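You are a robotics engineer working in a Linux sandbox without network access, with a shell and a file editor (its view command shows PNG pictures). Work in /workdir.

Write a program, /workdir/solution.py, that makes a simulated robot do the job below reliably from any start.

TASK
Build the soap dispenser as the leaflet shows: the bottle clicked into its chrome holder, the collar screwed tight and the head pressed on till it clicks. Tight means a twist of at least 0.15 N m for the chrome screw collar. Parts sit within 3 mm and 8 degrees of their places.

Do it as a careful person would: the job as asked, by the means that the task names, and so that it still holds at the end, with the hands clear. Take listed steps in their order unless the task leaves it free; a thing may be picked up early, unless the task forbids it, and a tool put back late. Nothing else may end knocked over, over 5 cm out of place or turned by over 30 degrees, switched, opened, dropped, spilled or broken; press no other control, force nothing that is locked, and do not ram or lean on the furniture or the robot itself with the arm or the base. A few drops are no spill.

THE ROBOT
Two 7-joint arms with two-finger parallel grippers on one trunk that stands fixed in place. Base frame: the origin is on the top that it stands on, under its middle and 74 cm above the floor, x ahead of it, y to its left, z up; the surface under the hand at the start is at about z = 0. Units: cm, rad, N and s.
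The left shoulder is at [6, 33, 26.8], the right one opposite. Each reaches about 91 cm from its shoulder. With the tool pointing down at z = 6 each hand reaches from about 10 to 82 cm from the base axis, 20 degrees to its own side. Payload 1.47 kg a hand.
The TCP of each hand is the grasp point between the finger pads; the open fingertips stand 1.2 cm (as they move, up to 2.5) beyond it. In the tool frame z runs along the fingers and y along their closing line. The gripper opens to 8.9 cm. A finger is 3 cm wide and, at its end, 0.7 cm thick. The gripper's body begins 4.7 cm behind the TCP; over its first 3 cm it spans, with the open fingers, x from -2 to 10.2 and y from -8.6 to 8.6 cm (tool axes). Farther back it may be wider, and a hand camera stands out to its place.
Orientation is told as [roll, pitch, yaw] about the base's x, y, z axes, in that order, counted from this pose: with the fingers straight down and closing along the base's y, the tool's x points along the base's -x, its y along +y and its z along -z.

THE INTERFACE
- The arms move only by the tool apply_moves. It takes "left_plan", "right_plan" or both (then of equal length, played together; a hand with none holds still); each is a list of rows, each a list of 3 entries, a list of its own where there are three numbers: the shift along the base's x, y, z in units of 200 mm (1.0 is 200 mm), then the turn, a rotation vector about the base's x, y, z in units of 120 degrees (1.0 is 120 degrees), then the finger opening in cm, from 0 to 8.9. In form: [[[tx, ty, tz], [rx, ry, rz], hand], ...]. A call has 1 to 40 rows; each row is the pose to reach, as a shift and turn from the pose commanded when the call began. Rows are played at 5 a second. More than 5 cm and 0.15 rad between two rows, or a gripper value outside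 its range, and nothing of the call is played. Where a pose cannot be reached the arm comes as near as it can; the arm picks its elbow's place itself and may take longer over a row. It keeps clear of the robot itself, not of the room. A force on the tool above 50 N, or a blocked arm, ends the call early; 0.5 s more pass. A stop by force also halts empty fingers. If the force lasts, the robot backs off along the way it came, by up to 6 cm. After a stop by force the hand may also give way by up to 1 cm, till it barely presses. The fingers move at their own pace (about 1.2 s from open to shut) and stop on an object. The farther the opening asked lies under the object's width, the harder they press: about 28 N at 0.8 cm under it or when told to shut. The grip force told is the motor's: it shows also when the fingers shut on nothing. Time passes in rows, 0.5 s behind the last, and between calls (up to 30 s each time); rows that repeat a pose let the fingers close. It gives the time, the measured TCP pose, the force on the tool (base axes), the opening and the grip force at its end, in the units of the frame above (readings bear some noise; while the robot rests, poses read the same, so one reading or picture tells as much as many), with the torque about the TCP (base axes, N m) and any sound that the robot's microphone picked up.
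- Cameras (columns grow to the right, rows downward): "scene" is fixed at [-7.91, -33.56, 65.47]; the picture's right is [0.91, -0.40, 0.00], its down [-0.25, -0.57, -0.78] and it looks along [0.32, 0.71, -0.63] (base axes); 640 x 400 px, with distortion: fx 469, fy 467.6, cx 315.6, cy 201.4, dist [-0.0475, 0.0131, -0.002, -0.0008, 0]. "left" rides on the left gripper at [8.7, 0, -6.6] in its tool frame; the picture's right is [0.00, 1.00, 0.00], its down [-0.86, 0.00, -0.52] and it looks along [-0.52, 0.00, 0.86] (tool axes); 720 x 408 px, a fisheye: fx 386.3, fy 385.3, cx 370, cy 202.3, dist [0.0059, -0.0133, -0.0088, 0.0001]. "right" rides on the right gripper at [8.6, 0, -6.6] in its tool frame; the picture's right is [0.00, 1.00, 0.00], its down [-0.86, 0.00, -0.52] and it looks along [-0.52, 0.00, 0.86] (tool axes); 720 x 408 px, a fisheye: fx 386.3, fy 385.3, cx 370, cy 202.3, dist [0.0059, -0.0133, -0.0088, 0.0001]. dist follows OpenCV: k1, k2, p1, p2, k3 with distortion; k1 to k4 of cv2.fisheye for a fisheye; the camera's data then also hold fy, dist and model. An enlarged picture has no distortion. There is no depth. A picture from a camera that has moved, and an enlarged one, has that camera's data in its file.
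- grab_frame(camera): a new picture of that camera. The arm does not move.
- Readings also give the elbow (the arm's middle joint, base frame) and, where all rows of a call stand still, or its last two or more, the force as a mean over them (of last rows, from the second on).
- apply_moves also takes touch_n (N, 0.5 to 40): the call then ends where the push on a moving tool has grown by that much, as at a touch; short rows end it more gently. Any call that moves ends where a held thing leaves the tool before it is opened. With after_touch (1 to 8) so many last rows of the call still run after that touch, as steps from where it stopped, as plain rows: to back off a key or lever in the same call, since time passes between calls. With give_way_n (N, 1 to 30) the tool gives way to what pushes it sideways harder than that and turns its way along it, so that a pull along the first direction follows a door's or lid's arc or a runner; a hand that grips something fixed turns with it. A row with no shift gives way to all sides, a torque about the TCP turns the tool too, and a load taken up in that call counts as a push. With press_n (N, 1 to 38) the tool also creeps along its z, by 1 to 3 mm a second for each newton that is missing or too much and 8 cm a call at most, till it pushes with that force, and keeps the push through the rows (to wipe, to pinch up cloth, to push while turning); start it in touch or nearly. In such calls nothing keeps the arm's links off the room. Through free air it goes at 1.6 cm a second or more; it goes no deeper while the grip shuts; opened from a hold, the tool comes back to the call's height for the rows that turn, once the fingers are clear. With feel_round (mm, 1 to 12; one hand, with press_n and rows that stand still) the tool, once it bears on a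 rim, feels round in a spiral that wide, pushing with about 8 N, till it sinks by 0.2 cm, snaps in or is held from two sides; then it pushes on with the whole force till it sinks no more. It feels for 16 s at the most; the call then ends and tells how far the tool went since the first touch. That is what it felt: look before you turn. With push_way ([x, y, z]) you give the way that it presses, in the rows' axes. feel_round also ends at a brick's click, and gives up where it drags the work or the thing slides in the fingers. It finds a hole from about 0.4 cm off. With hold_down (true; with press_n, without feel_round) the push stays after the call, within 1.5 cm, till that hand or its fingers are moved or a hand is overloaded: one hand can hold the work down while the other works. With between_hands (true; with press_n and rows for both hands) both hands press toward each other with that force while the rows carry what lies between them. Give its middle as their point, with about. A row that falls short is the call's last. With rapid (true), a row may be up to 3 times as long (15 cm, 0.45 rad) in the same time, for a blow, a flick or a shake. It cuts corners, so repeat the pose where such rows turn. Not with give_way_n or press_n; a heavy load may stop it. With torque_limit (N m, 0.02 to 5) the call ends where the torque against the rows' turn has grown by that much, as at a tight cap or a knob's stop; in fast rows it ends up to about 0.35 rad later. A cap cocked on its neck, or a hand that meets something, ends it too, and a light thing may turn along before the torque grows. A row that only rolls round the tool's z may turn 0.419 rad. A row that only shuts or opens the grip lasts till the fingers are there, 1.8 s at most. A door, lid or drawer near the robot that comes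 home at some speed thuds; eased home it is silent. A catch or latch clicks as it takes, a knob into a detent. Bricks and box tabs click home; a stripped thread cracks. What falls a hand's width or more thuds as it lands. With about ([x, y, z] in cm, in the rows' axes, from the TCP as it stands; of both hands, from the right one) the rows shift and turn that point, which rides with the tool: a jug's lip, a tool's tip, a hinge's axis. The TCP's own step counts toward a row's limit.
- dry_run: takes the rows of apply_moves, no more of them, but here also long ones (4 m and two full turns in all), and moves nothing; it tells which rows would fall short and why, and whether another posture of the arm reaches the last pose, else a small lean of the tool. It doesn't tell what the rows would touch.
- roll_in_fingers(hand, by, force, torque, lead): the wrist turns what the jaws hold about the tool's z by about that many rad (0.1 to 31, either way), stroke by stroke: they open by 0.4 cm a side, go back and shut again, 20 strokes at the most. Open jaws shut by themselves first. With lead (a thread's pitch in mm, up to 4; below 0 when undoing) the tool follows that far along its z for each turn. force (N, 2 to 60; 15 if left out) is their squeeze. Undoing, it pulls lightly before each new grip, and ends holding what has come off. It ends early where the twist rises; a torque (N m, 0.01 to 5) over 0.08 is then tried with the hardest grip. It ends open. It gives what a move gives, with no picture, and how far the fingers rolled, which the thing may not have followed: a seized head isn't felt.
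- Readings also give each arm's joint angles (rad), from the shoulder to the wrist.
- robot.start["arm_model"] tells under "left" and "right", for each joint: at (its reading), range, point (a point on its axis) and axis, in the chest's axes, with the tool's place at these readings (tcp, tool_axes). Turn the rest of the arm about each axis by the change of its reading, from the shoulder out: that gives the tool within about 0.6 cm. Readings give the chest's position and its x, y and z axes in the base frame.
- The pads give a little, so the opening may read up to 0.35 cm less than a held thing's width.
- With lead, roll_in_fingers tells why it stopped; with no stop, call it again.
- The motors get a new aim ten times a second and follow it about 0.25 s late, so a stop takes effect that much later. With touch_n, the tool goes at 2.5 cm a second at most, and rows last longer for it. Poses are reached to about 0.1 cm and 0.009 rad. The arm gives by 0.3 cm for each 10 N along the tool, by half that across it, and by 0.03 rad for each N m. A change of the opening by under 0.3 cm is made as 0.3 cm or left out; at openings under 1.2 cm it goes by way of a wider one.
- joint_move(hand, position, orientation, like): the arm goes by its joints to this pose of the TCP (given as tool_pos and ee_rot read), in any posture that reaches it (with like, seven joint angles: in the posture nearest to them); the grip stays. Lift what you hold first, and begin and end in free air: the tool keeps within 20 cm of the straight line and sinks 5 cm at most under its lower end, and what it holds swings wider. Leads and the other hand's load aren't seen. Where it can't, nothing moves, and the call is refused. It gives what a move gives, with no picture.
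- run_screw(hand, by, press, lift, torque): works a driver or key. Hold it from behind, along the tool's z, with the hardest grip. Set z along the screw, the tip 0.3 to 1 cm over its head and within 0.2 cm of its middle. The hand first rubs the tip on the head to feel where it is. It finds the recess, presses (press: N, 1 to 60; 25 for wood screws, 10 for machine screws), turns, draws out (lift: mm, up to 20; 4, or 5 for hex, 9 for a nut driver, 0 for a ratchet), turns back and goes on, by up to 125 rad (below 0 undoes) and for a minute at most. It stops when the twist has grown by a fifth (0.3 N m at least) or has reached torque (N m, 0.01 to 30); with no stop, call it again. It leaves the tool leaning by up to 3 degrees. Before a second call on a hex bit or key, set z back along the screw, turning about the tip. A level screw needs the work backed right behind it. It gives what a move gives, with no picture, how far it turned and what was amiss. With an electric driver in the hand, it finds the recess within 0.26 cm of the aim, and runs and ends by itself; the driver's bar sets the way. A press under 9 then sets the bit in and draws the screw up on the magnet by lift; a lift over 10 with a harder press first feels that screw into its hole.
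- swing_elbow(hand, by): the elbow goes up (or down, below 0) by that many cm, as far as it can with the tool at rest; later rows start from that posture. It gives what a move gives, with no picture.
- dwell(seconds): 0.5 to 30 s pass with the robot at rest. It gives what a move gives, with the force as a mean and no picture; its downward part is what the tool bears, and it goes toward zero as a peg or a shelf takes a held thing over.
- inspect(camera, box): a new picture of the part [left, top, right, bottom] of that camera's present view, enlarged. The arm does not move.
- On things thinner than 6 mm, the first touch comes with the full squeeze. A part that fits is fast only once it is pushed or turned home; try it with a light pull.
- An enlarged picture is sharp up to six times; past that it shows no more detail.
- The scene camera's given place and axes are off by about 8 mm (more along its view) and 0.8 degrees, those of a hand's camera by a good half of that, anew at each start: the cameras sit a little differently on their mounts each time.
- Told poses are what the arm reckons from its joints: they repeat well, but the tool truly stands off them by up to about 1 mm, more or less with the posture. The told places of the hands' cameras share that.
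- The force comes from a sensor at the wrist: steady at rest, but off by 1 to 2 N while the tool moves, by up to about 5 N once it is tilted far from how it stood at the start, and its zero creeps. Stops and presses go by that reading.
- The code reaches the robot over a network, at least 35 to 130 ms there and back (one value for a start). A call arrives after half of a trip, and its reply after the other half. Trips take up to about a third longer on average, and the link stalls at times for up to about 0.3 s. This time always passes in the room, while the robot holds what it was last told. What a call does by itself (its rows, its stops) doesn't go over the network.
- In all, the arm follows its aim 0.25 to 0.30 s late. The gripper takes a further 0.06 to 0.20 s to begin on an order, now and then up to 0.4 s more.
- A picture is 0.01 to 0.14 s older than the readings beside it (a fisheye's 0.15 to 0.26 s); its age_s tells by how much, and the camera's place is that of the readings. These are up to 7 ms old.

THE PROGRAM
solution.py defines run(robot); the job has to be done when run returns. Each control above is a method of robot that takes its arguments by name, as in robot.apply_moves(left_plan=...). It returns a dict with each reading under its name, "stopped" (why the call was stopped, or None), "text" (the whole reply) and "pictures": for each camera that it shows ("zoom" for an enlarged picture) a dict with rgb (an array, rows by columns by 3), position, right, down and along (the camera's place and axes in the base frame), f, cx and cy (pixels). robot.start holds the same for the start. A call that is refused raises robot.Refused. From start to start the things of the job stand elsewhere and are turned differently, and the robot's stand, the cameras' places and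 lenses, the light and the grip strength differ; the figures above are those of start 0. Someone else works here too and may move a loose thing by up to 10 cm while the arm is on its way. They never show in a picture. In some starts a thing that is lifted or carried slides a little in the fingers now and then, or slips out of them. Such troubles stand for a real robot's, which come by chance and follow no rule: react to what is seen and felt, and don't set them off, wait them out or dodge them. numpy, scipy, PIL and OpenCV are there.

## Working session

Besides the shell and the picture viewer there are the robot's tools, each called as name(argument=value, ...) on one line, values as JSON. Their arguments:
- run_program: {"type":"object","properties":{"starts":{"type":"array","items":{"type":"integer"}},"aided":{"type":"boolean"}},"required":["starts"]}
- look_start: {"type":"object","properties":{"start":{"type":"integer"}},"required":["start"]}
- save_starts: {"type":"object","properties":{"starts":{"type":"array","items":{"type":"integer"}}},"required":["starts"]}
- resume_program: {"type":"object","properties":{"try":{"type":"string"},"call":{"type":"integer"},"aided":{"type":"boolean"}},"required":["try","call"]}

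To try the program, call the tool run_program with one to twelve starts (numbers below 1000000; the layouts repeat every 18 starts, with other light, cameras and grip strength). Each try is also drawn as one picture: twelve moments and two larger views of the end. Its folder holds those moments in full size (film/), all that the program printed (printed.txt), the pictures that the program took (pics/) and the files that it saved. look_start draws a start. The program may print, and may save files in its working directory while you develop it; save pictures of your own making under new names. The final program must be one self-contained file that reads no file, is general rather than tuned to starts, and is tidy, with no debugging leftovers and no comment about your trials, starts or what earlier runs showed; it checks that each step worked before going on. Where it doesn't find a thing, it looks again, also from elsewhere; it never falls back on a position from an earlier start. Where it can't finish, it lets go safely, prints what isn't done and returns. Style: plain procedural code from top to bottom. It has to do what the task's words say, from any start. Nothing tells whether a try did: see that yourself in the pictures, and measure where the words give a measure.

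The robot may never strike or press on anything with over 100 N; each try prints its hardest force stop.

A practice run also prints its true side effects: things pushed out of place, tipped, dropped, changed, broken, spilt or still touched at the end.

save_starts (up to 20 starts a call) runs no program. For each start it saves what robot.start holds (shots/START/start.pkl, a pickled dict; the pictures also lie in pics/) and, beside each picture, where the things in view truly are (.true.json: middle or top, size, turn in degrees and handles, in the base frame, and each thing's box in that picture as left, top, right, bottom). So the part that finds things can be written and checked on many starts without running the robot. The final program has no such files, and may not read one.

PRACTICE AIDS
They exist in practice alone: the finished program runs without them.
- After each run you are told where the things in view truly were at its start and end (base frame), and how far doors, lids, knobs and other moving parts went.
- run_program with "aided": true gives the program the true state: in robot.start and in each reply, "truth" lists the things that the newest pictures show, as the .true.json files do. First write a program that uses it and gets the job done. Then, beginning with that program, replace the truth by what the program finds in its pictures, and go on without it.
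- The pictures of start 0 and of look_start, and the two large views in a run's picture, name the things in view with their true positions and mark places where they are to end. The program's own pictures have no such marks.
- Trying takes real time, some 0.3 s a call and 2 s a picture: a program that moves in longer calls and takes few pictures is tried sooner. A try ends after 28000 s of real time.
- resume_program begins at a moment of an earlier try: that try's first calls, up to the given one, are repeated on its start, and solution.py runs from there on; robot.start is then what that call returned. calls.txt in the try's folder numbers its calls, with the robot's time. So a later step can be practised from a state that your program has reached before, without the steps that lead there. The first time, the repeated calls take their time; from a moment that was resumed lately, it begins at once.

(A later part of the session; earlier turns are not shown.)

```bash
cd /workdir; cat dev/src/g_plan.py dev/src/h_handle.py
```

```text
# ---------------------------------------------------------------- choosing a grasp

# part -> the bands by which it may be gripped, the best first: low end, high end and width
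BANDS = {"bottle": [(0.5, 8.5, 5.8)], "seal": [(0.6, 0.9, 3.8)], "chamber": [(7.3, 10.6, 2.22), (2.5, 5.6, 0.53)],
         "ball": [(0.5, 0.6, 1.1)], "spring": [(0.1, 2.5, 1.58)], "piston": [(1.8, 5.75, 1.0)],
         "collar": [(0.0, 2.35, 4.55)], "head": [(2.52, 2.66, 3.12), (0.1, 1.6, 1.69)]}

# part -> how far under its width the fingers are told to close
SQUEEZE = {"bottle": 0.8, "seal": 0.3, "chamber": 0.8, "ball": 0.5, "spring": 0.4, "piston": 0.8,
           "collar": 0.85, "head": 1.6}

# part -> the height up to which the fingers must leave it free, so that it can go in
FREE_END = {"bottle": 3.9, "seal": 0.3, "chamber": 6.2, "ball": 0.0, "spring": 0.85, "piston": 2.3,
            "collar": -0.5, "head": -1.0}

# part -> heights of its lowest point: where it first meets the dispenser, where it is let go, and at home
HEIGHTS = {"bottle": (3.9, 0.6, 0.52), "seal": (11.9, 11.8, 11.32), "chamber": (12.2, 6.2, 1.53),
           "ball": (12.7, 12.7, 8.15), "spring": (12.55, 11.85, 8.5), "piston": (12.55, 10.6, 10.6),
           "collar": (17.4, 11.0, 10.3), "head": (17.4, 16.9, 16.27)}


def equal_poses(name, pose):
    """All poses in which the part looks as it does in this one, in steps of 15 degrees."""
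    if name in ROUND:
        axis = UP if name == "ball" else pose[:3, 2] * (-1 if name == "spring" and pose[2, 2] < 0 else 1)
        level = unit(np.cross(axis, X) if abs(axis[2]) > 0.99 else np.cross(UP, axis))
        pose = frame(middle_of(name, pose) - axis * SHAPES[name]["height"] / 2, np.c_[np.cross(level, axis), level, axis])
    poses = pose @ yawed(np.arange(0, 360, {"head": 360, "bottle": 90}.get(name, 15)) * DEGREE)
    if name == "spring" and tilt(pose) > 1:
        poses = np.concatenate([poses, poses @ frame(2.6 * UP, FINGERS_DOWN)])
    return poses


def holds(name, band, axes, free):
    """Poses of the part between the pads that leave its lower end free, and how firm each is."""
    low, high, width = band
    tip = fingertip(width)
    spots = np.mgrid[-4:4.1:0.125, 0:1, tip - 3:tip + 3.5:0.1].reshape(3, -1).T
    poses = frame(spots - axes[:, 2] * (low + high) / 2, axes)
    x, _, z = put(poses, np.outer(np.linspace(low, high, 30), UP)).T
    inset = np.minimum(1.46 - abs(x), 1.87 - abs(z - tip + 2))
    firm = ((inset > 0.08).mean(0) * max(1, (high - low) / 2.6)).clip(0, 1) * (inset.max(0) / 0.3).clip(0, 1)
    good = (firm > 0.3) & (put(inverse(poses), np.array([[-1.5, 0, tip], [1.5, 0, tip]]))[..., 2].min(1) > free)
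    firm *= 0.75 + 0.25 * inset.max(0).clip(0, 1) - 0.05 * abs(x[inset.argmax(0), range(len(spots))])
    poses, firm = poses[good], firm[good]
    wider = SHAPES[name]["points"] @ axes.T
    wider = wider[abs(wider[:, 1]) > width / 2 + 0.05] * [1, 0, 1]
    x, _, z = (poses[:, None, :3, 3] + wider[spaced(wider, 0.15)]).T
    room = np.maximum(abs(x) - 1.5, z - tip).min(0, initial=0.3)
    firm = (firm + room) * (room > 0.12)
    order = np.argsort(-firm)[:np.count_nonzero(firm)]
    order = order[np.sort(spaced(poses[order, :3, 3] * [0.3, 0, 1], 0.009 * np.sqrt(len(order))))]
    return poses[order], firm[order]


def lean(poses):
    """How far the fingers point away from straight down."""
    return np.pi - tilt(poses)


def worth_of(gap):
    return 1.5 * np.clip(gap, 0, 0.35) + 0.1 * np.clip(gap, 0, 1.5) - 9 * (gap < 0.1)


def grasps(name, band, goals, free, balls):
    """Rows (merit, tool pose, part in the tool frame) of the grasps that have room and can serve a goal."""
    width, own = band[2], with_radius(SHAPES[name]["skin"], 0)
    starts, found = equal_poses(name, places[name]), []
    balls = balls[length(balls[:, :3] - places[name][:3, 3]) < 30]
    for pitch, spin in np.mgrid[-130:131:10, 0:360:15 if name == "head" else 360].reshape(2, -1).T * DEGREE:
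        axes = turn(-pitch * Y) @ FINGERS_DOWN @ turn(spin * UP)
        back = frame(axes=axes.T)
        here, there = (ends[(lean(ends @ back) < 1.6) & (abs((ends @ back)[:, 2, 1]) < 0.55)]
                       for ends in (starts, goals))
        poses, firm = holds(name, band, axes, free) if len(here) and len(there) else ((), ())
        if not len(poses):
            continue
        room = 2 * hand_gaps(inverse(poses), width + 1, own, -99)
        merit = firm + room.clip(0, 0.35) - 0.4 * lean(there @ back).min() ** 2 + 0.2 * min(pitch, 0)
        merit -= 0.4 * abs(axes[1, 1]) * (name == "head")
        tools, merit = inverse(poses[room > 0.15]), merit[room > 0.15]
        for start in here:
            over_table = hand_gaps(start @ tools, width, own[:0])
            hope, best = merit + worth_of(over_table), (-3, 0)
            for k in np.argsort(-hope):
                if hope[k] > best[0] + 0.03:
                    gap = hand_gaps(start @ tools[k:k + 1], width + 1, balls)[0]
                    best = max(best, (min(hope[k], merit[k] + worth_of(gap)), k))
            if best[0] > -3:
                pose = start @ tools[best[1]]
                found.append((best[0] - 0.4 * lean(pose) ** 2, pose, inverse(tools[best[1]])))
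    return sorted(found, key=lambda row: -row[0])[:400]


def clear_ways(hand, opening, pose, posture, grasp, balls, lifts):
    """Yields shifts along which the hand can leave a grasp, first up and then straight on, with the last posture."""
    back, axis = -pose[:3, 2], (pose @ grasp)[:3, 2]
    out = unit((pose[:3, 3] - [6, 33 * SIDE[hand], 0]) * LEVEL)
    ways = unit(np.array([UP, UP + back, back, UP + 0.5 * out, UP + X, UP + axis, 0.2 * UP + axis, axis, UP - axis]))
    for lift in lifts:
        for way in ways[ways[:, 2] > 0.1]:
            shifts = lift * UP + np.outer([0, 0.5, 1, 1.5, 2, 3, 4, 5, 6, 7, 8], way)
            angles, reached = solve(hand, shifted(pose, shifts), np.tile(posture, (len(shifts), 1)))
            if reached.all() and robot_gaps(hand, angles, opening, balls).min() > 0.06:
                yield shifts, angles[-1]


def comes_free(name, shifts, balls):
    """Whether the part can follow these shifts from where it lies."""
    part, gaps = cKDTree(put(places[name], SHAPES[name]["skin"])), []
    for shift in (STILL, *shifts[2:]):
        centres, radii = balls[:, :3] - shift, balls[:, 3]
        near = length(centres - centres.clip(part.mins, part.maxes)) - radii < 0.7
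        gaps.append((part.query(centres[near])[0] - radii[near]).min(initial=0.7))
    return min(gaps[1:]) > min(0.2, gaps[0] - 0.03 + 0.1 * (gaps[0] < 0.1)) and gaps[-1] > 0.6


def hover(name):
    """How far above the place where it is let go a part is brought first."""
    return HEIGHTS[name][0] - HEIGHTS[name][1] + 4


def landing(hand, name, opening, grasp, goals, balls):
    """The handiest of the goals for a part that is held so: its cost, the tool's pose there and the posture above."""
    poses = goals @ inverse(grasp)
    above, strain = postures(hand, shifted(poses, hover(name) * UP))
    below, reached = solve(hand, poses, above)
    strain = np.where(reached, strain + 0.02 * length(above - joints(hand)), np.inf)
    best = np.inf, None, None
    for k in np.argsort(strain):
        if strain[k] < best[0]:
            gap = robot_gaps(hand, np.linspace(below[k], above[k], 3), opening, balls)
            cost = strain[k] + (0.4 - gap[0]).clip(0) + 0.4 * (2 - gap[2]).clip(0)
            if gap.min() > 0.08 and cost < best[0] and in_reach(hand, poses[k]):
                best = cost, poses[k], above[k]
    return best


def best_plan(name, width, rows, goals):
    """The best of these grasps by which either hand can bring the part to one of the goals, or None."""
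    balls, opening = {hand: obstacles(hand, name) for hand in SIDE}, width + 1
    own, options, plans = with_radius(put(places[name], SHAPES[name]["skin"]), 0), [], []
    for hand in SIDE if rows else ():
        angles, strain = postures(hand, np.array([row[1] for row in rows]))
        merits = np.array([row[0] for row in rows]) - 0.25 * (strain + 0.03 * length(angles - joints(hand)))
        order = np.argsort(-merits)[:np.isfinite(merits).sum()]
        options += [(merits[k], hand, angles[k], *rows[k][1:]) for k in (*order[:40], *order[40::7])]
    for merit, hand, posture, pose, grasp in sorted(options, key=lambda option: -option[0]):
        if robot_gaps(hand, posture[None], opening, balls[hand])[0] < 0.06:
            continue
        setting = hand, opening, pose, posture, grasp, balls[hand]
        way, above = next(((shifts[-1], end) for shifts, end in clear_ways(*setting, [0])
                           if hand_gaps(shifted(pose, shifts), opening, own).min() > 0.05), (None, None))
        out = next((shifts for shifts, _ in clear_ways(*setting, [0, 0.7]) if comes_free(name, shifts, balls[hand])), None)
        if way is not None and out is not None and in_reach(hand, pose) and in_reach(hand, shifted(pose, way)):
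            cost = landing(hand, name, opening, grasp, goals, balls[hand])[0]
            if cost < np.inf and travel(hand, shifted(pose, way), above, rehearse=opening):
                plans.append(dict(merit=merit - 0.25 * cost, hand=hand, width=width, pose=pose, grasp=grasp,
                                  way=way, posture=above, out=out))
        if len(plans) == 3:
            break
    return max(plans, key=lambda plan: plan["merit"], default=None)


def plan_grasp(name, goals, free):
    """A plan to bring the part to one of the goals, or None. Firm grasps come first, then roomier ones."""
    best = None
    for band in BANDS[name]:
        for margin in (0, 0.5):
            rows = grasps(name, band, goals, free, obstacles(None, name) + [0, 0, 0, margin])
            plan = best_plan(name, band[2], rows, goals)
            if plan and (not best or plan["merit"] > best["merit"] + 0.3):
                best = plan
            if best and best["merit"] > 0:
                return best
    return best


def in_dispenser(height):
    """The pose of a part at that height over the holder, the head's nozzle toward the robot."""
    poses = shifted(places["holder"], height * UP) @ yawed(np.arange(4) * np.pi / 2)
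    return poses[poses[:, 0, 1].argmax()]


def entry_poses(name):
    return equal_poses(name, in_dispenser(HEIGHTS[name][1]))


def free_places(name, rest):
    """Poses of the part at that rest on a few open stretches of the table, its top never toward the leaflet."""
    low, high = work_area(18)
    spots = np.mgrid[20:high[0]:2, low[1]:high[1]:2, 0:1].reshape(3, -1).T * 1.0
    balls = np.vstack([obstacles(None, name), with_radius(in_dispenser(15)[:3, 3], 3)])
    room = (cdist(spots[:, :2], balls[:, :2]) - balls[:, 3] - 0.5 * balls[:, 2].clip(0, 22)).min(1)
    spots = spots[np.argsort(0.03 * length(spots - places[name][:3, 3]) - room.clip(0, 10))]
    chosen = {0, (length(spots - spots[0]) > 20).argmax()}
    if held:
        stretch = length(spots - [6, 33 * SIDE[held["hand"]], 0])
        chosen |= {(abs(stretch - easy) < 7).argmax() for easy in (35, 49)}
    poses = yawed(np.arange(12) * np.pi / 6) @ rest
    if tilt(rest) > 0.1:
        poses = np.concatenate([poses, poses @ yawed(np.pi)])
    return np.concatenate([shifted(poses[poses[:, 0, 2] < 0.3], spots[k] + 0.05 * UP) for k in chosen])


# ---------------------------------------------------------------- close looks

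def size_of(name):
    return length(SHAPES[name]["points"] - SHAPES[name]["height"] / 2 * UP).max()


def look_past_hand(hand, point=None, half=0.0):
    """A picture in which all is marked that the hand and its load hide."""
    picture = cover_hand(look(hand, point, half))
    if held:
        cover(picture, put(inverse(mounts[hand]) @ held["pose"], SHAPES[held["name"]]["faces"]), 15)
    return picture


def is_clear(hand, path):
    """Whether the tool can follow these poses from where it is."""
    angles, reached = solve(hand, path, np.tile(joints(hand), (len(path), 1)))
    gaps = robot_gaps(hand, angles, state[hand + "_opening"], obstacles(hand), load_points(hand))
    return reached.all() and gaps.min() > min(0.5, 0.9 * gaps[0]) and in_reach(hand, path[-1], True)


def close_pictures(hand, name):
    """Two pictures of a thing: from here, and after a level step to where the camera is most nearly over it."""
    pictures, middle = [look_past_hand(hand)], middle_of(name, places[name])
    steps = np.mgrid[-12:13:2, -12:13:2, 0:1].reshape(3, -1).T
    cameras = shifted(tool(hand), steps) @ mounts[hand]
    merit = (matches(pictures[0], SHAPES[name], inverse(cameras) @ places[name], 1)[1]
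             + 2 * unit(cameras[:, :3, 3] - middle)[:, 2] - 0.02 * abs(length(steps) - 6))
    for step in steps[np.argsort(-merit)[:40:2]]:
        if is_clear(hand, shifted(tool(hand), np.linspace(STILL, step, 6))):
            glide(hand, shifted(tool(hand), step))
            break
    pictures.append(look_past_hand(hand, middle, size_of(name) + 2))
    cover_others(pictures, name)
    return pictures


def find_near(name, pictures):
    """Seeks a loose part where it was last seen, then farther round. Notes its place; tells whether it was found."""
    spot, usual = middle_of(name, places[name]), max(USUAL_SCORE[name], 0.4)
    found = [polished(name, places[name], pictures, 0.3, 0.1)]
    for reach, needed in ((3.5, 0.8), (13, 0.6)):
        if name in taken or name not in ON_BOARD:
            found.append(best_guess(name, pictures, spot[:2] - reach, spot[:2] + reach, 1.5))
        score, pose = max(found, key=lambda guess: guess[0])
        if score > needed * usual:
            places[name] = pose
            refit_neighbours(name, pictures)
            return True
    return False


def refit_neighbours(name, pictures):
    for other in neighbours(name):
        places[other] = fit(other, places[other], pictures, [0.2, 0.2, 0, 0, 0, 0.04])


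def neighbours(name):
    """The loose parts within 4 cm of this one, the nearest first."""
    points = {other: put(places[other], SHAPES[other]["skin"]) for other in loose_parts()}
    gaps = {other: cdist(points[other], points[name]).min() for other in points if other != name}
    return [other for other in sorted(gaps, key=gaps.get) if gaps[other] < 4]


def loose_parts():
    return [name for name in PARTS if name in places and name not in built]


def refute(name, why):
    if on_dispenser(name):
        raise RuntimeError(f"the {name} {why}")
    refuted.append((name, middle_of(name, places[name])))
    lose(name, why)


def lose(name, why):
    """Forgets the part's place, so that it is sought anew."""
    held.clear()
    taken.add(name)
    del places[name]
    raise RuntimeError(f"the {name} {why}")


# ---------------------------------------------------------------- taking and setting down

# part -> the tilts, in degrees, at which it may be set down, the best first; from a slant it falls upright
SET_DOWN = {"bottle": (90, 0), "seal": (0, 55), "chamber": (83,), "ball": (0,), "spring": (0, 90), "piston": (94,),
            "collar": (0, 30, 90), "head": (0, 74)}


def glide(hand, pose, step=2.0, **options):
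    """A straight move that nothing should stop."""
    stopped = move(hand, pose, step, **options)
    if stopped and not held and "left the tool" in stopped:
        stopped = move(hand, pose, step, **options)
    feel_load()
    if stopped:
        raise RuntimeError(stopped)


def feel_load():
    """Notices when the held part is no longer in the fingers. Over the dispenser it may have fallen into place."""
    if held and (state[held["hand"] + "_gripper_force"] < 4 or state[held["hand"] + "_opening"] < held["width"] - 0.4):
        name, places[held["name"]] = held["name"], tool(held["hand"]) @ held["pose"]
        if not on_dispenser(name):
            lose(name, "has slipped out of the fingers")
        held.clear()
        places[name] = in_dispenser(HEIGHTS[name][1])
        raise RuntimeError(f"the {name} has slipped out over the dispenser")


def on_dispenser(name):
    """Whether the part is the next to go in, and was last seen upright over the holder."""
    return (name == PARTS[len(built)] and name in taken and name in places and tilt(places[name]) < 0.5
            and length((middle_of(name, places[name]) - places["holder"][:3, 3])[:2]) < 1.5)


def back_off():
    """Returns a hand that is among the things to where it came from."""
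    if state["way back"]:
        hand, pose = state["way back"]
        state["way back"] = None
        glide(hand, pose, 1.0)


def park_both():
    back_off()
    for hand in SIDE:
        park(hand)


def nearest_to(pose, poses):
    return poses[abs(poses - pose)[:, :3, :3].sum((1, 2)).argmin()]


def close_in(name, plan):
    """Goes to the planned grasp by way of a close look; tells whether the part lies as the plan has it."""
    hand, opening = plan["hand"], plan["width"] + 1
    grip(hand, opening)
    if not travel(hand, shifted(plan["pose"], plan["way"]), plan["posture"]):
        return False
    if not find_near(name, close_pictures(hand, name)):
        shunned.append((hand, plan["posture"]))
        study(name)
        return False
    pose = nearest_to(plan["pose"], equal_poses(name, places[name]) @ inverse(plan["grasp"]))
    change, path = abs(pose - plan["pose"]), shifted(pose, np.linspace(STILL, plan["way"], 12))
    if change[:3, 3].max() > 1.5 or change[:3, :3].max() > 0.2 or hand_gaps(path, opening, obstacles(hand, name)).min() < 0.04:
        return False
    state["way back"] = hand, path[-1]
    glide(hand, path[-1])
    for k in (3, 1, 0):
        if move(hand, path[k], 0.4, touch_n=5) and move(hand, path[k], 0.1, touch_n=4):
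            break
    if length((tool(hand) - pose)[:3, 3]) > 0.3:
        raise RuntimeError(f"the hand has stopped short of the {name}")
    return still_there(hand, name)


def still_there(hand, name):
    """Whether as much of the part as the hand can see lies where it was found."""
    picture = look_past_hand(hand, middle_of(name, places[name]), size_of(name) + 1)
    cover_others([picture], name)
    found, shown = matches(picture, SHAPES[name], to_camera(picture) @ places[name][None], 0.15)
    return shown[0] < 0.25 or found[0] > 0.4 * USUAL_SCORE[name] * shown[0]


def pick_up(name, goals, free):
    """Lifts the part in a grasp that serves one of the goals; tells whether there is such a grasp."""
    for _ in range(6):
        park_both()
        plan = plan_grasp(name, goals, free)
        if not plan:
            return False
        if close_in(name, plan):
            break
    else:
        raise RuntimeError(f"the {name} does not lie as it seemed to")
    hand, width = plan["hand"], plan["width"]
    pose = nearest_to(plan["grasp"], inverse(tool(hand)) @ equal_poses(name, places[name]))
    grip(hand, max(width - SQUEEZE[name], 0.2))
    if abs(state[hand + "_opening"] - width + 0.05) > 0.25 or state[hand + "_gripper_force"] < 4:
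        grip(hand, width + 1.0)
        refute(name, "is not between the fingers")
    held.update(hand=hand, name=name, width=width, pose=shifted(pose, -middle_of(name, pose) * Y))
    taken.add(name)
    note_load()
    start = tool(hand)
    for shift in plan["out"][[0, 6]]:
        if shift.any() and move(hand, shifted(start, shift), 0.4, touch_n=10):
            feel_load()
            move(hand, start, 0.4, touch_n=10)
            let_go()
            raise RuntimeError(f"the {name} is caught on something")
    state["way back"] = hand, shifted(start, plan["out"][-1])
    back_off()
    return True


def load_picture():
    hand, name = held["hand"], held["name"]
    return cover_hand(look(hand, middle_of(name, tool(hand) @ held["pose"]), size_of(name) + 1.5))


def note_load():
    """Notes how the part lies in the fingers, and as the shape "load" those of its edges that show there."""
    hand, name = held["hand"], held["name"]
    picture = load_picture()
    pose = fit(name, tool(hand) @ held["pose"], [picture], [0.05, 0.05, 0.01, 0, 0, 0.02], 0.12)
    held["pose"], pose = inverse(tool(hand)) @ pose, to_camera(picture) @ pose
    points, normal, offset, weight = edge_offsets(picture, SHAPES[name], pose, 0.15)
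    points[:, :2] += unit(normal) * (offset / length(normal) * points[:, 2] / picture["f"])[:, None]
    plain = weight >= min(0.6, np.median(weight))
    points, tangents = put(inverse(pose), points[plain]), unit(normal[plain] @ [Y, -X]) @ pose[:3, :3]
    rays = points - inverse(pose)[:3, 3]
    SHAPES["load"] = dict(SHAPES[name], faces=np.zeros((0, 4, 3)), normals=np.zeros((0, 3)), points=points,
                          tangents=tangents, one=-rays, other=rays, flatness=0, sketches={})


def measure_load():
    """Finds how the part lies in the fingers now: it may have slid or swung between the pads."""
    name, before, axes = held["name"], held["pose"], tool(held["hand"])
    pictures, stiffness = [load_picture()], 50 if name in ("bottle", "ball") else 10

    def rate(tries, slack):
        slide = length(middle_of(name, tries) - middle_of(name, before))
        swing = length((tries - before)[:, :3, 2])
        return likeness("load", axes @ tries, pictures, slack) - 0.1 * np.sqrt(slide + stiffness * swing)

    changes = np.mgrid[-1.5:1.55:0.1, 0:1, -0.8:1.55:0.1, 0:1, -0.35:0.36:0.05, 0:1].reshape(6, -1).T
    tries = nudged(before, changes, SHAPES[name]["height"] / 2)
    spread = [0.1, 0.03, 0.1, 0, 0.1 / stiffness, 0]
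    tries = np.array([before] + [inverse(axes) @ fit("load", axes @ pose, pictures, spread, 0.08, axes)
                                 for pose in tries[np.argsort(-rate(tries, 0.08))[:16:2]]])
    held["pose"] = tries[rate(tries, 0.025).argmax()]
    if likeness("load", axes @ held["pose"][None], pictures, 0.025)[0] < 0.18:
        find_swung_load(pictures)
    if name == "head":
        held["pose"] = held["pose"] @ yawed(nozzle_turn(axes @ held["pose"], pictures))


def nozzle_turn(pose, pictures):
    """How far the head has spun about its own axis from that pose, if its nozzle is plainly seen."""
    angles = np.linspace(-0.6, 0.6, 121)
    scores = np.convolve(likeness("nozzle", pose @ yawed(angles), pictures, 0.07), [0.25, 0.5, 0.25], "same")
    return angles[(scores.clip(0.22) - 0.1 * np.sqrt(abs(angles))).argmax()]


def find_swung_load(pictures):
    """Seeks the held part by its whole shape, wherever it may have swung about the pads."""
    name, axes = held["name"], tool(held["hand"])
    pivot = put(inverse(held["pose"]), (fingertip(held["width"]) - 1) * UP[None])[0, 2]
    changes = np.mgrid[-2:2.1:0.2, 0:1, -1:2.1:0.2, 0:1, -1.6:1.61:0.08, 0:1].reshape(6, -1).T
    tries = axes @ nudged(held["pose"], changes, pivot)
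    pose = fit(name, tries[likeness(name, tries, pictures, 0.2).argmax()], pictures, [0.2, 0.03, 0.2, 0, 0.1, 0], 0.2, axes)
    swung, unswung = likeness(name, np.array([pose, axes @ held["pose"]]), pictures, 0.06)
    if swung > unswung + 0.1:
        held["pose"] = inverse(axes) @ pose
        note_load()


def carry(goals, leeway):
    """Brings the held part over the handiest of the goals and gives that one; None if none can be reached.

    Leeway: how much higher the part may be let go, should the hand have no room at a goal.
    """
    hand, name = held["hand"], held["name"]
    for _ in range(3):
        measure_load()
        for ends in (goals, shifted(goals, leeway * UP)):
            _, pose, posture = landing(hand, name, held["width"] + 1, held["pose"], ends, obstacles(hand))
            if pose is not None:
                break
        else:
            break
        if travel(hand, shifted(pose, hover(name) * UP), posture):
            state["way back"] = hand, tool(hand)
            return pose @ held["pose"]
    return None


def let_go():
    hand, width = held["hand"], held["width"]
    places[held["name"]] = tool(hand) @ held["pose"]
    held.clear()
    grip(hand, width + 0.5)
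    grip(hand, width + 1)


def set_down():
    """Puts the held part on an open stretch of the table: as it should rest, or else as it hangs in the fingers."""
    hand, name = held["hand"], held["name"]
    lowest = max(load_points(hand)[:, 2].max(), fingertip(held["width"]) + 0.2)
    rests = [resting(name, degrees) for degrees in SET_DOWN[name]] + [frame(lowest * UP, FINGERS_DOWN) @ held["pose"]]
    for rest in rests:
        goal = carry(free_places(name, rest), 0.3)
        if goal is not None:
            break
    else:
        raise RuntimeError(f"there is no room to set the {name} down")
    measure_load()
    pose = goal @ inverse(held["pose"])
    glide(hand, shifted(pose, 3 * UP))
    move(hand, shifted(pose, -0.1 * UP), 0.15, touch_n=3)
    feel_load()
    let_go()
    back_off()


def set_aside(name):
    """Moves a part to an open stretch of the table; tells whether a hand could get at it."""
    for degrees in SET_DOWN[name]:
        if pick_up(name, free_places(name, resting(name, degrees)), -9 if degrees else 0.2):
            set_down()
            return True
    return False


def dig_out(name):
    """Sets a part aside, if need be after a nearer look and after its neighbours; tells whether that worked."""
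    if set_aside(name):
        return True
    study(name)
    others = [other for other in neighbours(name) if other != "ball"]
    return set_aside(name) or any(set_aside(other) and set_aside(name) for other in others)


def blocks_holder(name):
    points = put(inverse(places["holder"]) @ places[name], SHAPES[name]["skin"])
    return abs(points[:, :2]).max(1).min() < 3.2


def gets_hemmed_in(name):
    """Whether a part lies so near the holder that it could not be taken any more when its turn comes."""
    now = dict(places)
    if length((middle_of(name, places[name]) - places["holder"][:3, 3])[:2]) > 14:
        return False
    places.update({earlier: in_dispenser(HEIGHTS[earlier][2]) for earlier in PARTS[:PARTS.index(name)]})
    plan = plan_grasp(name, entry_poses(name), FREE_END[name])
    places.clear()
    places.update(now)
    return not plan


def clear_holder():
    """Sets aside the parts that lie in the holder, and those that the bottle would hem in."""
    for name in loose_parts():
        if name != "bottle" and blocks_holder(name) and not dig_out(name):
            raise RuntimeError(f"no hand can get the {name} out of the holder")
    for name in loose_parts():
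        park_both()
        if name != "bottle" and name not in ON_BOARD and state["mishaps"] < 5 and gets_hemmed_in(name):
            dig_out(name)


def fetch(name):
    """Takes up the part so that it can go in. What hinders that, or the part itself, is put elsewhere first."""
    for k in range(8):
        if pick_up(name, entry_poses(name), FREE_END[name]):
            return
        if k % 2 == 0:
            study(name)
        elif not any(set_aside(other) for other in [name] + neighbours(name)):
            break
    raise RuntimeError(f"no hand can get at the {name}")


def study(name):
    """Takes a nearer look at a loose part, from above."""
    if not find_near(name, close_pictures(view(middle_of(name, places[name]), 28), name)):
        refute(name, "is not where it was seen")
```

```bash
cd /workdir; cat dev/src/i_steps.py
```

```text
# ---------------------------------------------------------------- putting a part in

# part -> the thing that it is aimed at, the hardest push on it in the fingers, and how much too high it may be let go
ENTRIES = {"bottle": ("holder", 8, 1.5), "seal": ("bottle", 3, 0.3), "chamber": ("seal", 4, 0.3),
           "ball": ("chamber", 3, 1.5), "spring": ("chamber", 3, 0.3), "piston": ("chamber", 20, 0.3),
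           "collar": ("chamber", 4, 0.3), "head": ("collar", 3, 0.0)}


def height_of(hand):
    return tool(hand)[2, 3]


def tips_at(hand):
    return height_of(hand) - fingertip(openings[hand])


def press(hand, force, depth, done=bool):
    """Pushes down step by step till done(), or up to that force or depth, then eases off.

    The arm yields sideways under the load. Each step makes up for that, so that nothing is levered,
    and gives way only to a clear push from the side, as that of a chamfer.
    """
    start, zero = tool(hand)[:3, 3], state[hand + "_force"] * LEVEL
    sent = gone = aside = STILL
    for _ in range(60):
        push = state[hand + "_force"] - zero
        if done() or push[2] > force or gone[2] < -depth:
            break
        aside = aside + unit(push * LEVEL) * np.clip(0.04 * (length(push[:2]) - 0.8 - 0.08 * push[2]), 0, 0.1)
        step = (aside + 0.015 * push - gone).clip(-0.15, 0.15) * LEVEL - min(0.2, force / 40) * UP
        if play(hand, step, STILL, 1):
            return
        sent, gone = sent + step, tool(hand)[:3, 3] - start
    play(hand, gone - sent, STILL, 5)


def top_of(name):
    return put(places[name], SHAPES[name]["height"] * UP[None])[0]


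def seek(name, pose, pictures, spread):
    """The score and pose of the thing, within that spread of the given pose."""
    def rate(tries, slack):
        return likeness(name, tries, pictures, slack)

    spread, height = np.array(spread), SHAPES[name]["height"] / 2
    tries = nudged(pose, random.normal(size=(3000, 6)) * spread, height)
    pose = climb(rate, tries[rate(tries, 0.2).argmax()], spread / 3, 0.2, height)
    pose = fit(name, pose, pictures, spread, 0.1)
    return likeness(name, pose[None], pictures, 0.08)[0], pose


def aim(hand, name):
    """The point on the table under the top of a built-in thing, as this hand sees it from where it is."""
    start, lean_by = tool(hand), 0.025 * (name == "piston")
    spread = [0.2, 0.2, 0.05 * (name == "holder"), lean_by, lean_by, 0.01 * (name == "holder")]
    score, pose = seek(name, places[name], close_pictures(hand, name), spread)
    if score > 0.12:
        places[name] = shifted(pose, (places[name] - pose)[2, 3] * UP)
    glide(hand, start)
    return top_of(name) * LEVEL


def lower(goal, meets):
    """Lowers the held part to its goal, feeling round wherever it is stopped; tells whether it got there.

    Meets: the height of the part at which it may first touch.
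    The head sinks only a little on the rod before it is pressed, so its rim is set on the rod first, to compare.
    """
    hand, name = held["hand"], held["name"]
    pose, (_, force, leeway) = goal @ inverse(held["pose"]), ENTRIES[name]
    enough = pose[2, 3] + leeway
    offsets = [0.1 * np.sqrt(k) * turn((2.4 * k + state["t"]) * UP) @ X for k in range(8 if force < 10 else 3)]
    if name == "head":
        offsets.insert(0, 0.65 * unit(pose[:3, 1] * LEVEL))
    for gap in (1.5, 0.5):
        move(hand, shifted(pose, offsets[0] + (meets + gap - goal[2, 3]) * UP), 0.4, touch_n=4)
    for k, offset in enumerate(offsets):
        if k:
            move(hand, shifted(tool(hand), 0.6 * UP))
            move(hand, shifted(pose, offset + (height_of(hand) - 0.2 - pose[2, 3]) * UP), touch_n=4)
        move(hand, shifted(pose, offset), 0.1, touch_n=2.5)
        if height_of(hand) > enough:
            press(hand, force, height_of(hand) - enough)
        feel_load()
        if name == "head" and k == 0:
            enough = height_of(hand) - 0.09
        elif height_of(hand) < enough + 0.01:
            return True
    return False


def leave_in(hand, name):
    """Sees that the part will stay when it is let go, and lets it go."""
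    if name == "piston":
        press(hand, 13, 0.3)
    if name == "head":
        squeeze = state[hand + "_gripper_force"]
        press(hand, 30, 1.3, lambda: clicks() > 1 or state[hand + "_gripper_force"] < 0.85 * squeeze)
    if name == "chamber":
        path = shifted(tool(hand), np.outer(np.arange(0.1, 2, 0.1), -UP))
        press(hand, 5, 0.1 * np.cumprod(hand_gaps(path, held["width"], obstacles(hand)) > 0.2).sum())
    let_go()
    if name == "chamber":
        grip(hand, 4.6)
        grip(hand, 7.5)
    back_off()


def put_in(name):
    """Brings the held part into the dispenser and lets it go there. The collar is threaded over the rod first."""
    hand = held["hand"]
    for _ in range(2 if name == "bottle" else 4):
        goal = carry(entry_poses(name), ENTRIES[name][2])
        if goal is None:
            break
        spot = aim(hand, ENTRIES[name][0])
        goal = frame(spot + HEIGHTS[name][1] * UP, nearest_to(goal, entry_poses(name))[:3, :3])
        stages = [(goal, HEIGHTS[name][0])]
        if name == "collar":
            stages = [(frame(aim(hand, "piston") + 14.2 * UP, goal[:3, :3]), 15.3), (goal, 12.6)]
        measure_load()
        if length((tool(hand) @ held["pose"] - goal)[:3, 2]) < 0.3:
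            above = shifted(goal @ inverse(held["pose"]), hover(name) * UP)
            state["way back"] = hand, above
            if all(lower(*stage) for stage in stages):
                return leave_in(hand, name)
        back_off()
    raise RuntimeError(f"the {name} does not go in as it is held")


# ---------------------------------------------------------------- making each part fast

TIGHT = 0.28    # N m: the twist that the collar is given


def stand_over(height, opening, turns=range(0, 360, 15)):
    """Brings a hand, fingers down, to 4 cm over that height of the dispenser; gives the hand."""
    poses = in_dispenser(height + 6.5) @ yawed(np.array(turns) * DEGREE) @ frame(axes=FINGERS_DOWN)

    def go(hand):
        park(other_than(hand))
        grip(hand, opening)
        go_to_any(hand, poses, descent=height - 7)
        state["way back"] = hand, tool(hand)

    return with_either_hand(poses[0, :3, 3], go)


def see_on_dispenser(hand, name):
    """Finds the part about where it was let go, or at a second look farther off, and notes its place."""
    pose = places[name]
    for spread, needed in (([0.15, 0.15, 0.3, 0.03, 0.03, 0.05], 0.65), ([0.3, 0.3, 2.0, 0.15, 0.15, 0.15], 0.45)):
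        pictures = close_pictures(hand, name)
        poses = np.array([pose, seek(name, places[name], pictures, spread)[1]])
        scores = likeness(name, poses, pictures, 0.08)
        pose = poses[scores.argmax()]
        if scores.max() > needed * max(USUAL_SCORE[name], 0.4):
            places[name] = pose @ yawed(nozzle_turn(pose, pictures) if name == "head" else 0)
            return
    lose(name, "is not on the dispenser")


def come_down(hand, spot, height):
    """Sets the tool straight over a spot and lowers it till the fingertips are at that height."""
    pose = tool(hand)
    pose[:3, :3] = turn(np.cross(pose[:3, 2], -UP)) @ pose[:3, :3]
    pose[:2, 3] = spot[:2]
    glide(hand, pose)
    state["way back"] = hand, pose
    for gap in (1.0, 0.4, 0):
        move(hand, shifted(pose, (height + gap + fingertip(openings[hand]) - pose[2, 3]) * UP), 0.5, touch_n=4)
    if tips_at(hand) > height + 1.2:
        raise RuntimeError(f"the {hand} hand cannot come down on the dispenser")


def press_on(hand, spot, height, force, done=bool):
    """Presses the fingertips on what stands at about that height; gives the height that it has afterwards."""
    come_down(hand, spot, height + 0.4)
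    move(hand, shifted(tool(hand), -1.2 * UP), 0.1, touch_n=3)
    press(hand, force, 1.6, done)
    top = tips_at(hand)
    back_off()
    return top


def clicks():
    """How many of the snap fits hold, by what has been heard."""
    return state["sounds"].count("snap") - state["sounds"].count("pop")


def click_bottle():
    hand = stand_over(12, 2.6)
    see_on_dispenser(hand, "bottle")
    top = press_on(hand, places["holder"][:3, 3], 12.2, 40, clicks)
    return clicks() > 0 and abs(top - 11.9) < 0.3


def click_bottle_again():
    """Presses on what the bottle bears by now, with a finger on either side of the rod."""
    height = 13.3 if on_dispenser("collar") or "collar" in built else 12.7
    press_on(stand_over(20, 2.6), places["holder"][:3, 3], height, 40, clicks)
    state["sounds"] = ["snap"]


def seat_seal():
    hand = stand_over(12.7, 2.0)
    see_on_dispenser(hand, "seal")
    return abs(press_on(hand, places["seal"][:3, 3], 12.8, 40, lambda: tips_at(hand) < 12.25) - 12.22) < 0.17


def set_upright(top):
    """Closes the fingers, along the way that it leans, loosely on the flange of a chamber with its top there."""
    x, y, _ = put(inverse(in_dispenser(0)), top[None])[0]
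    hand = stand_over(17, 8.9, np.arctan2(y, x) / DEGREE + np.array([90, 270]))
    come_down(hand, top_of("seal"), 14.2)
    for opening in (3.6, 4.6, 8.9):
        grip(hand, opening)
    back_off()


def seat_chamber():
    """A chamber that has not dropped into the bottle is set upright or pushed down."""
    spot = places["holder"][:3, 3]
    for _ in range(4):
        if "chamber" in bore_shows():
            places["chamber"] = in_dispenser(HEIGHTS["chamber"][2])
            return abs(press_on(stand_over(12.7, 2.0), spot, 12.6, 10) - 12.5) < 0.25
        hand = stand_over(17, 2.0)
        see_on_dispenser(hand, "chamber")
        top = top_of("chamber")
        if length((top - spot)[:2]) > 0.6:
            set_upright(top)
        else:
            press_on(hand, top, max(top[2], 12.6), 10)
    return False


def bore_shows():
    """Which of chamber, ball and spring are at home, seen from straight above: the ball glints, the coil shines."""
    spot = in_dispenser(12.5)[:3, 3]
    picture = look(view(spot, 19, (0,)), spot, 2)
    score, pose = seek("chamber", in_dispenser(HEIGHTS["chamber"][2]), [picture], [0.15, 0.15, 0, 0, 0, 0])
    ball = fit("ball", frame([*middle_of("chamber", pose)[:2], HEIGHTS["ball"][2]]), [picture], [0.1] * 3 + [0] * 3, 0.1)
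    rings = loft([(radius, 2.9) for radius in np.arange(0, 0.95, 0.02)], 48, to_camera(picture) @ ball)
    shade = np.log(cv2.remap(picture["rgb"], np.float32(pixels(picture, rings)), None, cv2.INTER_LINEAR).mean(2) + 30)
    glint = min(1, shade[:20].max() - np.median(shade[:20]))
    coil = np.median((shade[27:-4] - np.maximum(shade[23:-8], shade[31:])).max(0))
    signs = score > 0.33, likeness("ball", ball[None], [picture], 0.05)[0] + 0.3 * glint > 0.62, coil > 0.2
    return ("chamber", "ball", "spring")[:np.cumprod(signs).sum()]


def seat_ball():
    if not any("ball" in bore_shows() for _ in range(2)):
        lose("ball", "is not in the chamber")
    return True


def seat_spring():
    """A spring that has caught in the chamber's mouth is tapped down."""
    if "spring" in bore_shows():
        return True
    hand = stand_over(15, 0.0)
    see_on_dispenser(hand, "spring")
    press_on(hand, top_of("spring"), top_of("spring")[2], 5)
    return "spring" in bore_shows()


def seat_piston():
    """The rod's height is felt, and a piston that sticks in the chamber's mouth is pushed down."""
    hand = stand_over(17.4, 0.0)
    see_on_dispenser(hand, "piston")
    height = max(top_of("piston")[2] + 0.2, 17.6)
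    return abs(press_on(hand, top_of("chamber"), height, 20, lambda: tips_at(hand) < 17.5) - 17.3) < 0.3


def roll(hand, angle, **options):
    return play(hand, STILL, angle * UP, 1 + int(abs(angle) / (0.2 if options else 0.35)), **options)


def roll_to(hand, pose, beyond):
    roll(hand, turn_vector((pose @ inverse(tool(hand)))[:3, :3])[2] + beyond)


def free_roll(hand, step):
    """How far the tool, fingers down, can roll in up to six such steps."""
    return step * max(k for k in range(7) if k == 0 or is_clear(hand, tool(hand) @ yawed(-step * np.arange(k + 1))))


def centred(middle, pose, push):
    """The pose, shifted toward the axis of a thing that pushes so on the fingers that grip it."""
    return shifted(middle, 0.4 * ((pose - middle)[:3, 3] + 0.04 * push) * LEVEL)


def turn_on(hand, angle, zero):
    """One stroke on the gripped collar, in small steps once it resists; gives the twist at its end."""
    if not roll(hand, angle, press_n=4, give_way_n=1, torque_limit=0.1):
        return 0.0
    for _ in range(14):
        roll(hand, -0.02)
        if state[hand + "_moment"][2] - zero > TIGHT:
            break
    return state[hand + "_moment"][2] - zero


def screw_collar():
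    """Turns the collar on, stroke by stroke, till it takes well over the twist that counts as tight.

    A grip off the middle levers the bottle out of its catch; the hand then grips again, better centred.
    """
    hand = stand_over(17.4, 5.6)
    see_on_dispenser(hand, "collar")
    come_down(hand, (middle_of("collar", places["collar"]) + places["holder"][:3, 3]) / 2, 11.5)
    middle, twist, regrips = tool(hand), 0.0, 0
    back, on = free_roll(hand, 0.25), free_roll(hand, -0.25)
    for _ in range(6 + int(25 / max(back - on, 0.5))):
        roll_to(hand, middle, back)
        move(hand, middle @ yawed(-back))
        free, zero = np.array(state[hand + "_force"]), state[hand + "_moment"][2]
        grip(hand, 3.7)
        gripped = abs(state[hand + "_opening"] - 4.5) < 0.25
        middle = centred(middle, tool(hand), state[hand + "_force"] - free)
        if clicks() or regrips == 6:
            twist = turn_on(hand, on - back, zero)
        else:
            regrips += 1
        pose, push = tool(hand), np.array(state[hand + "_force"])
        grip(hand, 5.6)
        middle = centred(middle, pose, push - state[hand + "_force"])
        if twist > TIGHT or not gripped:
            break
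    roll_to(hand, middle, 0)
    back_off()
    places["collar"] = in_dispenser(HEIGHTS["collar"][2])
    see_on_dispenser(hand, "collar")
    return twist > TIGHT and places["collar"][2, 3] < HEIGHTS["collar"][2] + 0.3


def point_nozzle():
    """Turns the head till its nozzle is seen to point toward the robot; tells whether it does."""
    for _ in range(4):
        hand = stand_over(20, 4.2, (60, 90, 120, 240, 270, 300))
        see_on_dispenser(hand, "head")
        off = turn_vector((places["head"] @ inverse(in_dispenser(0)))[:3, :3])[2]
        if abs(off) < 4.5 * DEGREE:
            return True
        come_down(hand, top_of("head"), 18.6)
        grip(hand, 2.5)
        roll(hand, -off, torque_limit=0.1)
        grip(hand, 4.2)
        back_off()
    return False


def click_head():
    hand = stand_over(20, 1.3)
    see_on_dispenser(hand, "head")
    top, spot = top_of("head"), top_of("collar")
    if tilt(places["head"]) > 0.35 or length((top - spot)[:2]) > 1.1:
        return False
    height = press_on(hand, spot, top[2] + 0.3, 40, lambda: clicks() > 1 and tips_at(hand) < 19.3)
    places["head"] = shifted(places["head"], (height - top[2]) * UP)
    return abs(height - 19.07) < 0.25 and point_nozzle() and clicks() > 1


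FINISH = {"bottle": click_bottle, "seal": seat_seal, "chamber": seat_chamber, "ball": seat_ball,
          "spring": seat_spring, "piston": seat_piston, "collar": screw_collar, "head": click_head}


def build_in(name):
    """Puts the part in and makes it fast.

    One that will not go home is taken out and put in afresh. One that is lost is also sought in its own place.
    """
    if built and not clicks():
        click_bottle_again()
    askew, state["askew"] = state["askew"], False
    if name in taken and name not in places and state["mishaps"] % 3 == 2:
        places[name] = in_dispenser(HEIGHTS[name][2])
    if askew or not on_dispenser(name):
        if name not in places and name not in survey():
            comb_table(name)
        if not built:
            clear_holder()
        fetch(name)
        put_in(name)
    if not (FINISH[name]() or FINISH[name]()):
        state["askew"] = True
        raise RuntimeError(f"the {name} is not home")
    places[name] = in_dispenser(HEIGHTS[name][2])
    built.append(name)
    shunned.clear()
    state["mishaps"] = 0


# ---------------------------------------------------------------- the job

def begin(robot):
    state.update(robot.start, robot=robot, lenses=robot.start["pictures"], sounds=[], bags=np.zeros((0, 4)),
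                 room=np.array([[-50, -60], [75, 70]]), mishaps=0, askew=False)
    state["way back"] = None
    state["parked"] = {hand: postures(hand, parking(hand)[None])[0][0] for hand in SIDE}
    places["stand"] = EYE
    for hand in SIDE:
        mounts[hand], openings[hand] = CAMERA_MOUNT, 8.9
        trail.append((hand, joints(hand)))


def raise_hands():
    for hand in SIDE:
        move(hand, shifted(tool(hand), max(0, 42 - height_of(hand)) * UP), touch_n=15)
    for hand in sorted(SIDE, key=lambda hand: -SIDE[hand] * tool(hand)[1, 3]):
        park(hand)


def tidy_up():
    """After a mishap: draws the hand back and puts down what it still holds."""
    feel_load()
    back_off()
    if held:
        set_down()


def next_step():
    tidy_up()
    if "holder" not in places:
        raise_hands()
    build_in(PARTS[len(built)])


def let_go_here():
    """Lowers a part that is still held till it touches, and lets it go."""
    if held:
        hand = held["hand"]
        state["way back"] = hand, tool(hand)
        move(hand, shifted(tool(hand), -height_of(hand) * UP), touch_n=3)
        let_go()
        back_off()


def attempt(step):
    try:
        step()
        return True
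    except (RuntimeError, state["robot"].Refused) as trouble:
        print("Mishap:", trouble)
        return False


def run(robot):
    begin(robot)
    while len(built) < len(PARTS) and state["mishaps"] < 10:
        if not attempt(next_step):
            shunned.append(trail[-1])
            state["mishaps"] += 1
    for step in (tidy_up, let_go_here, park_both):
        attempt(step)
    print("Not done: " + ", ".join(PARTS[len(built):]) if len(built) < len(PARTS) else "The dispenser is built.")
```

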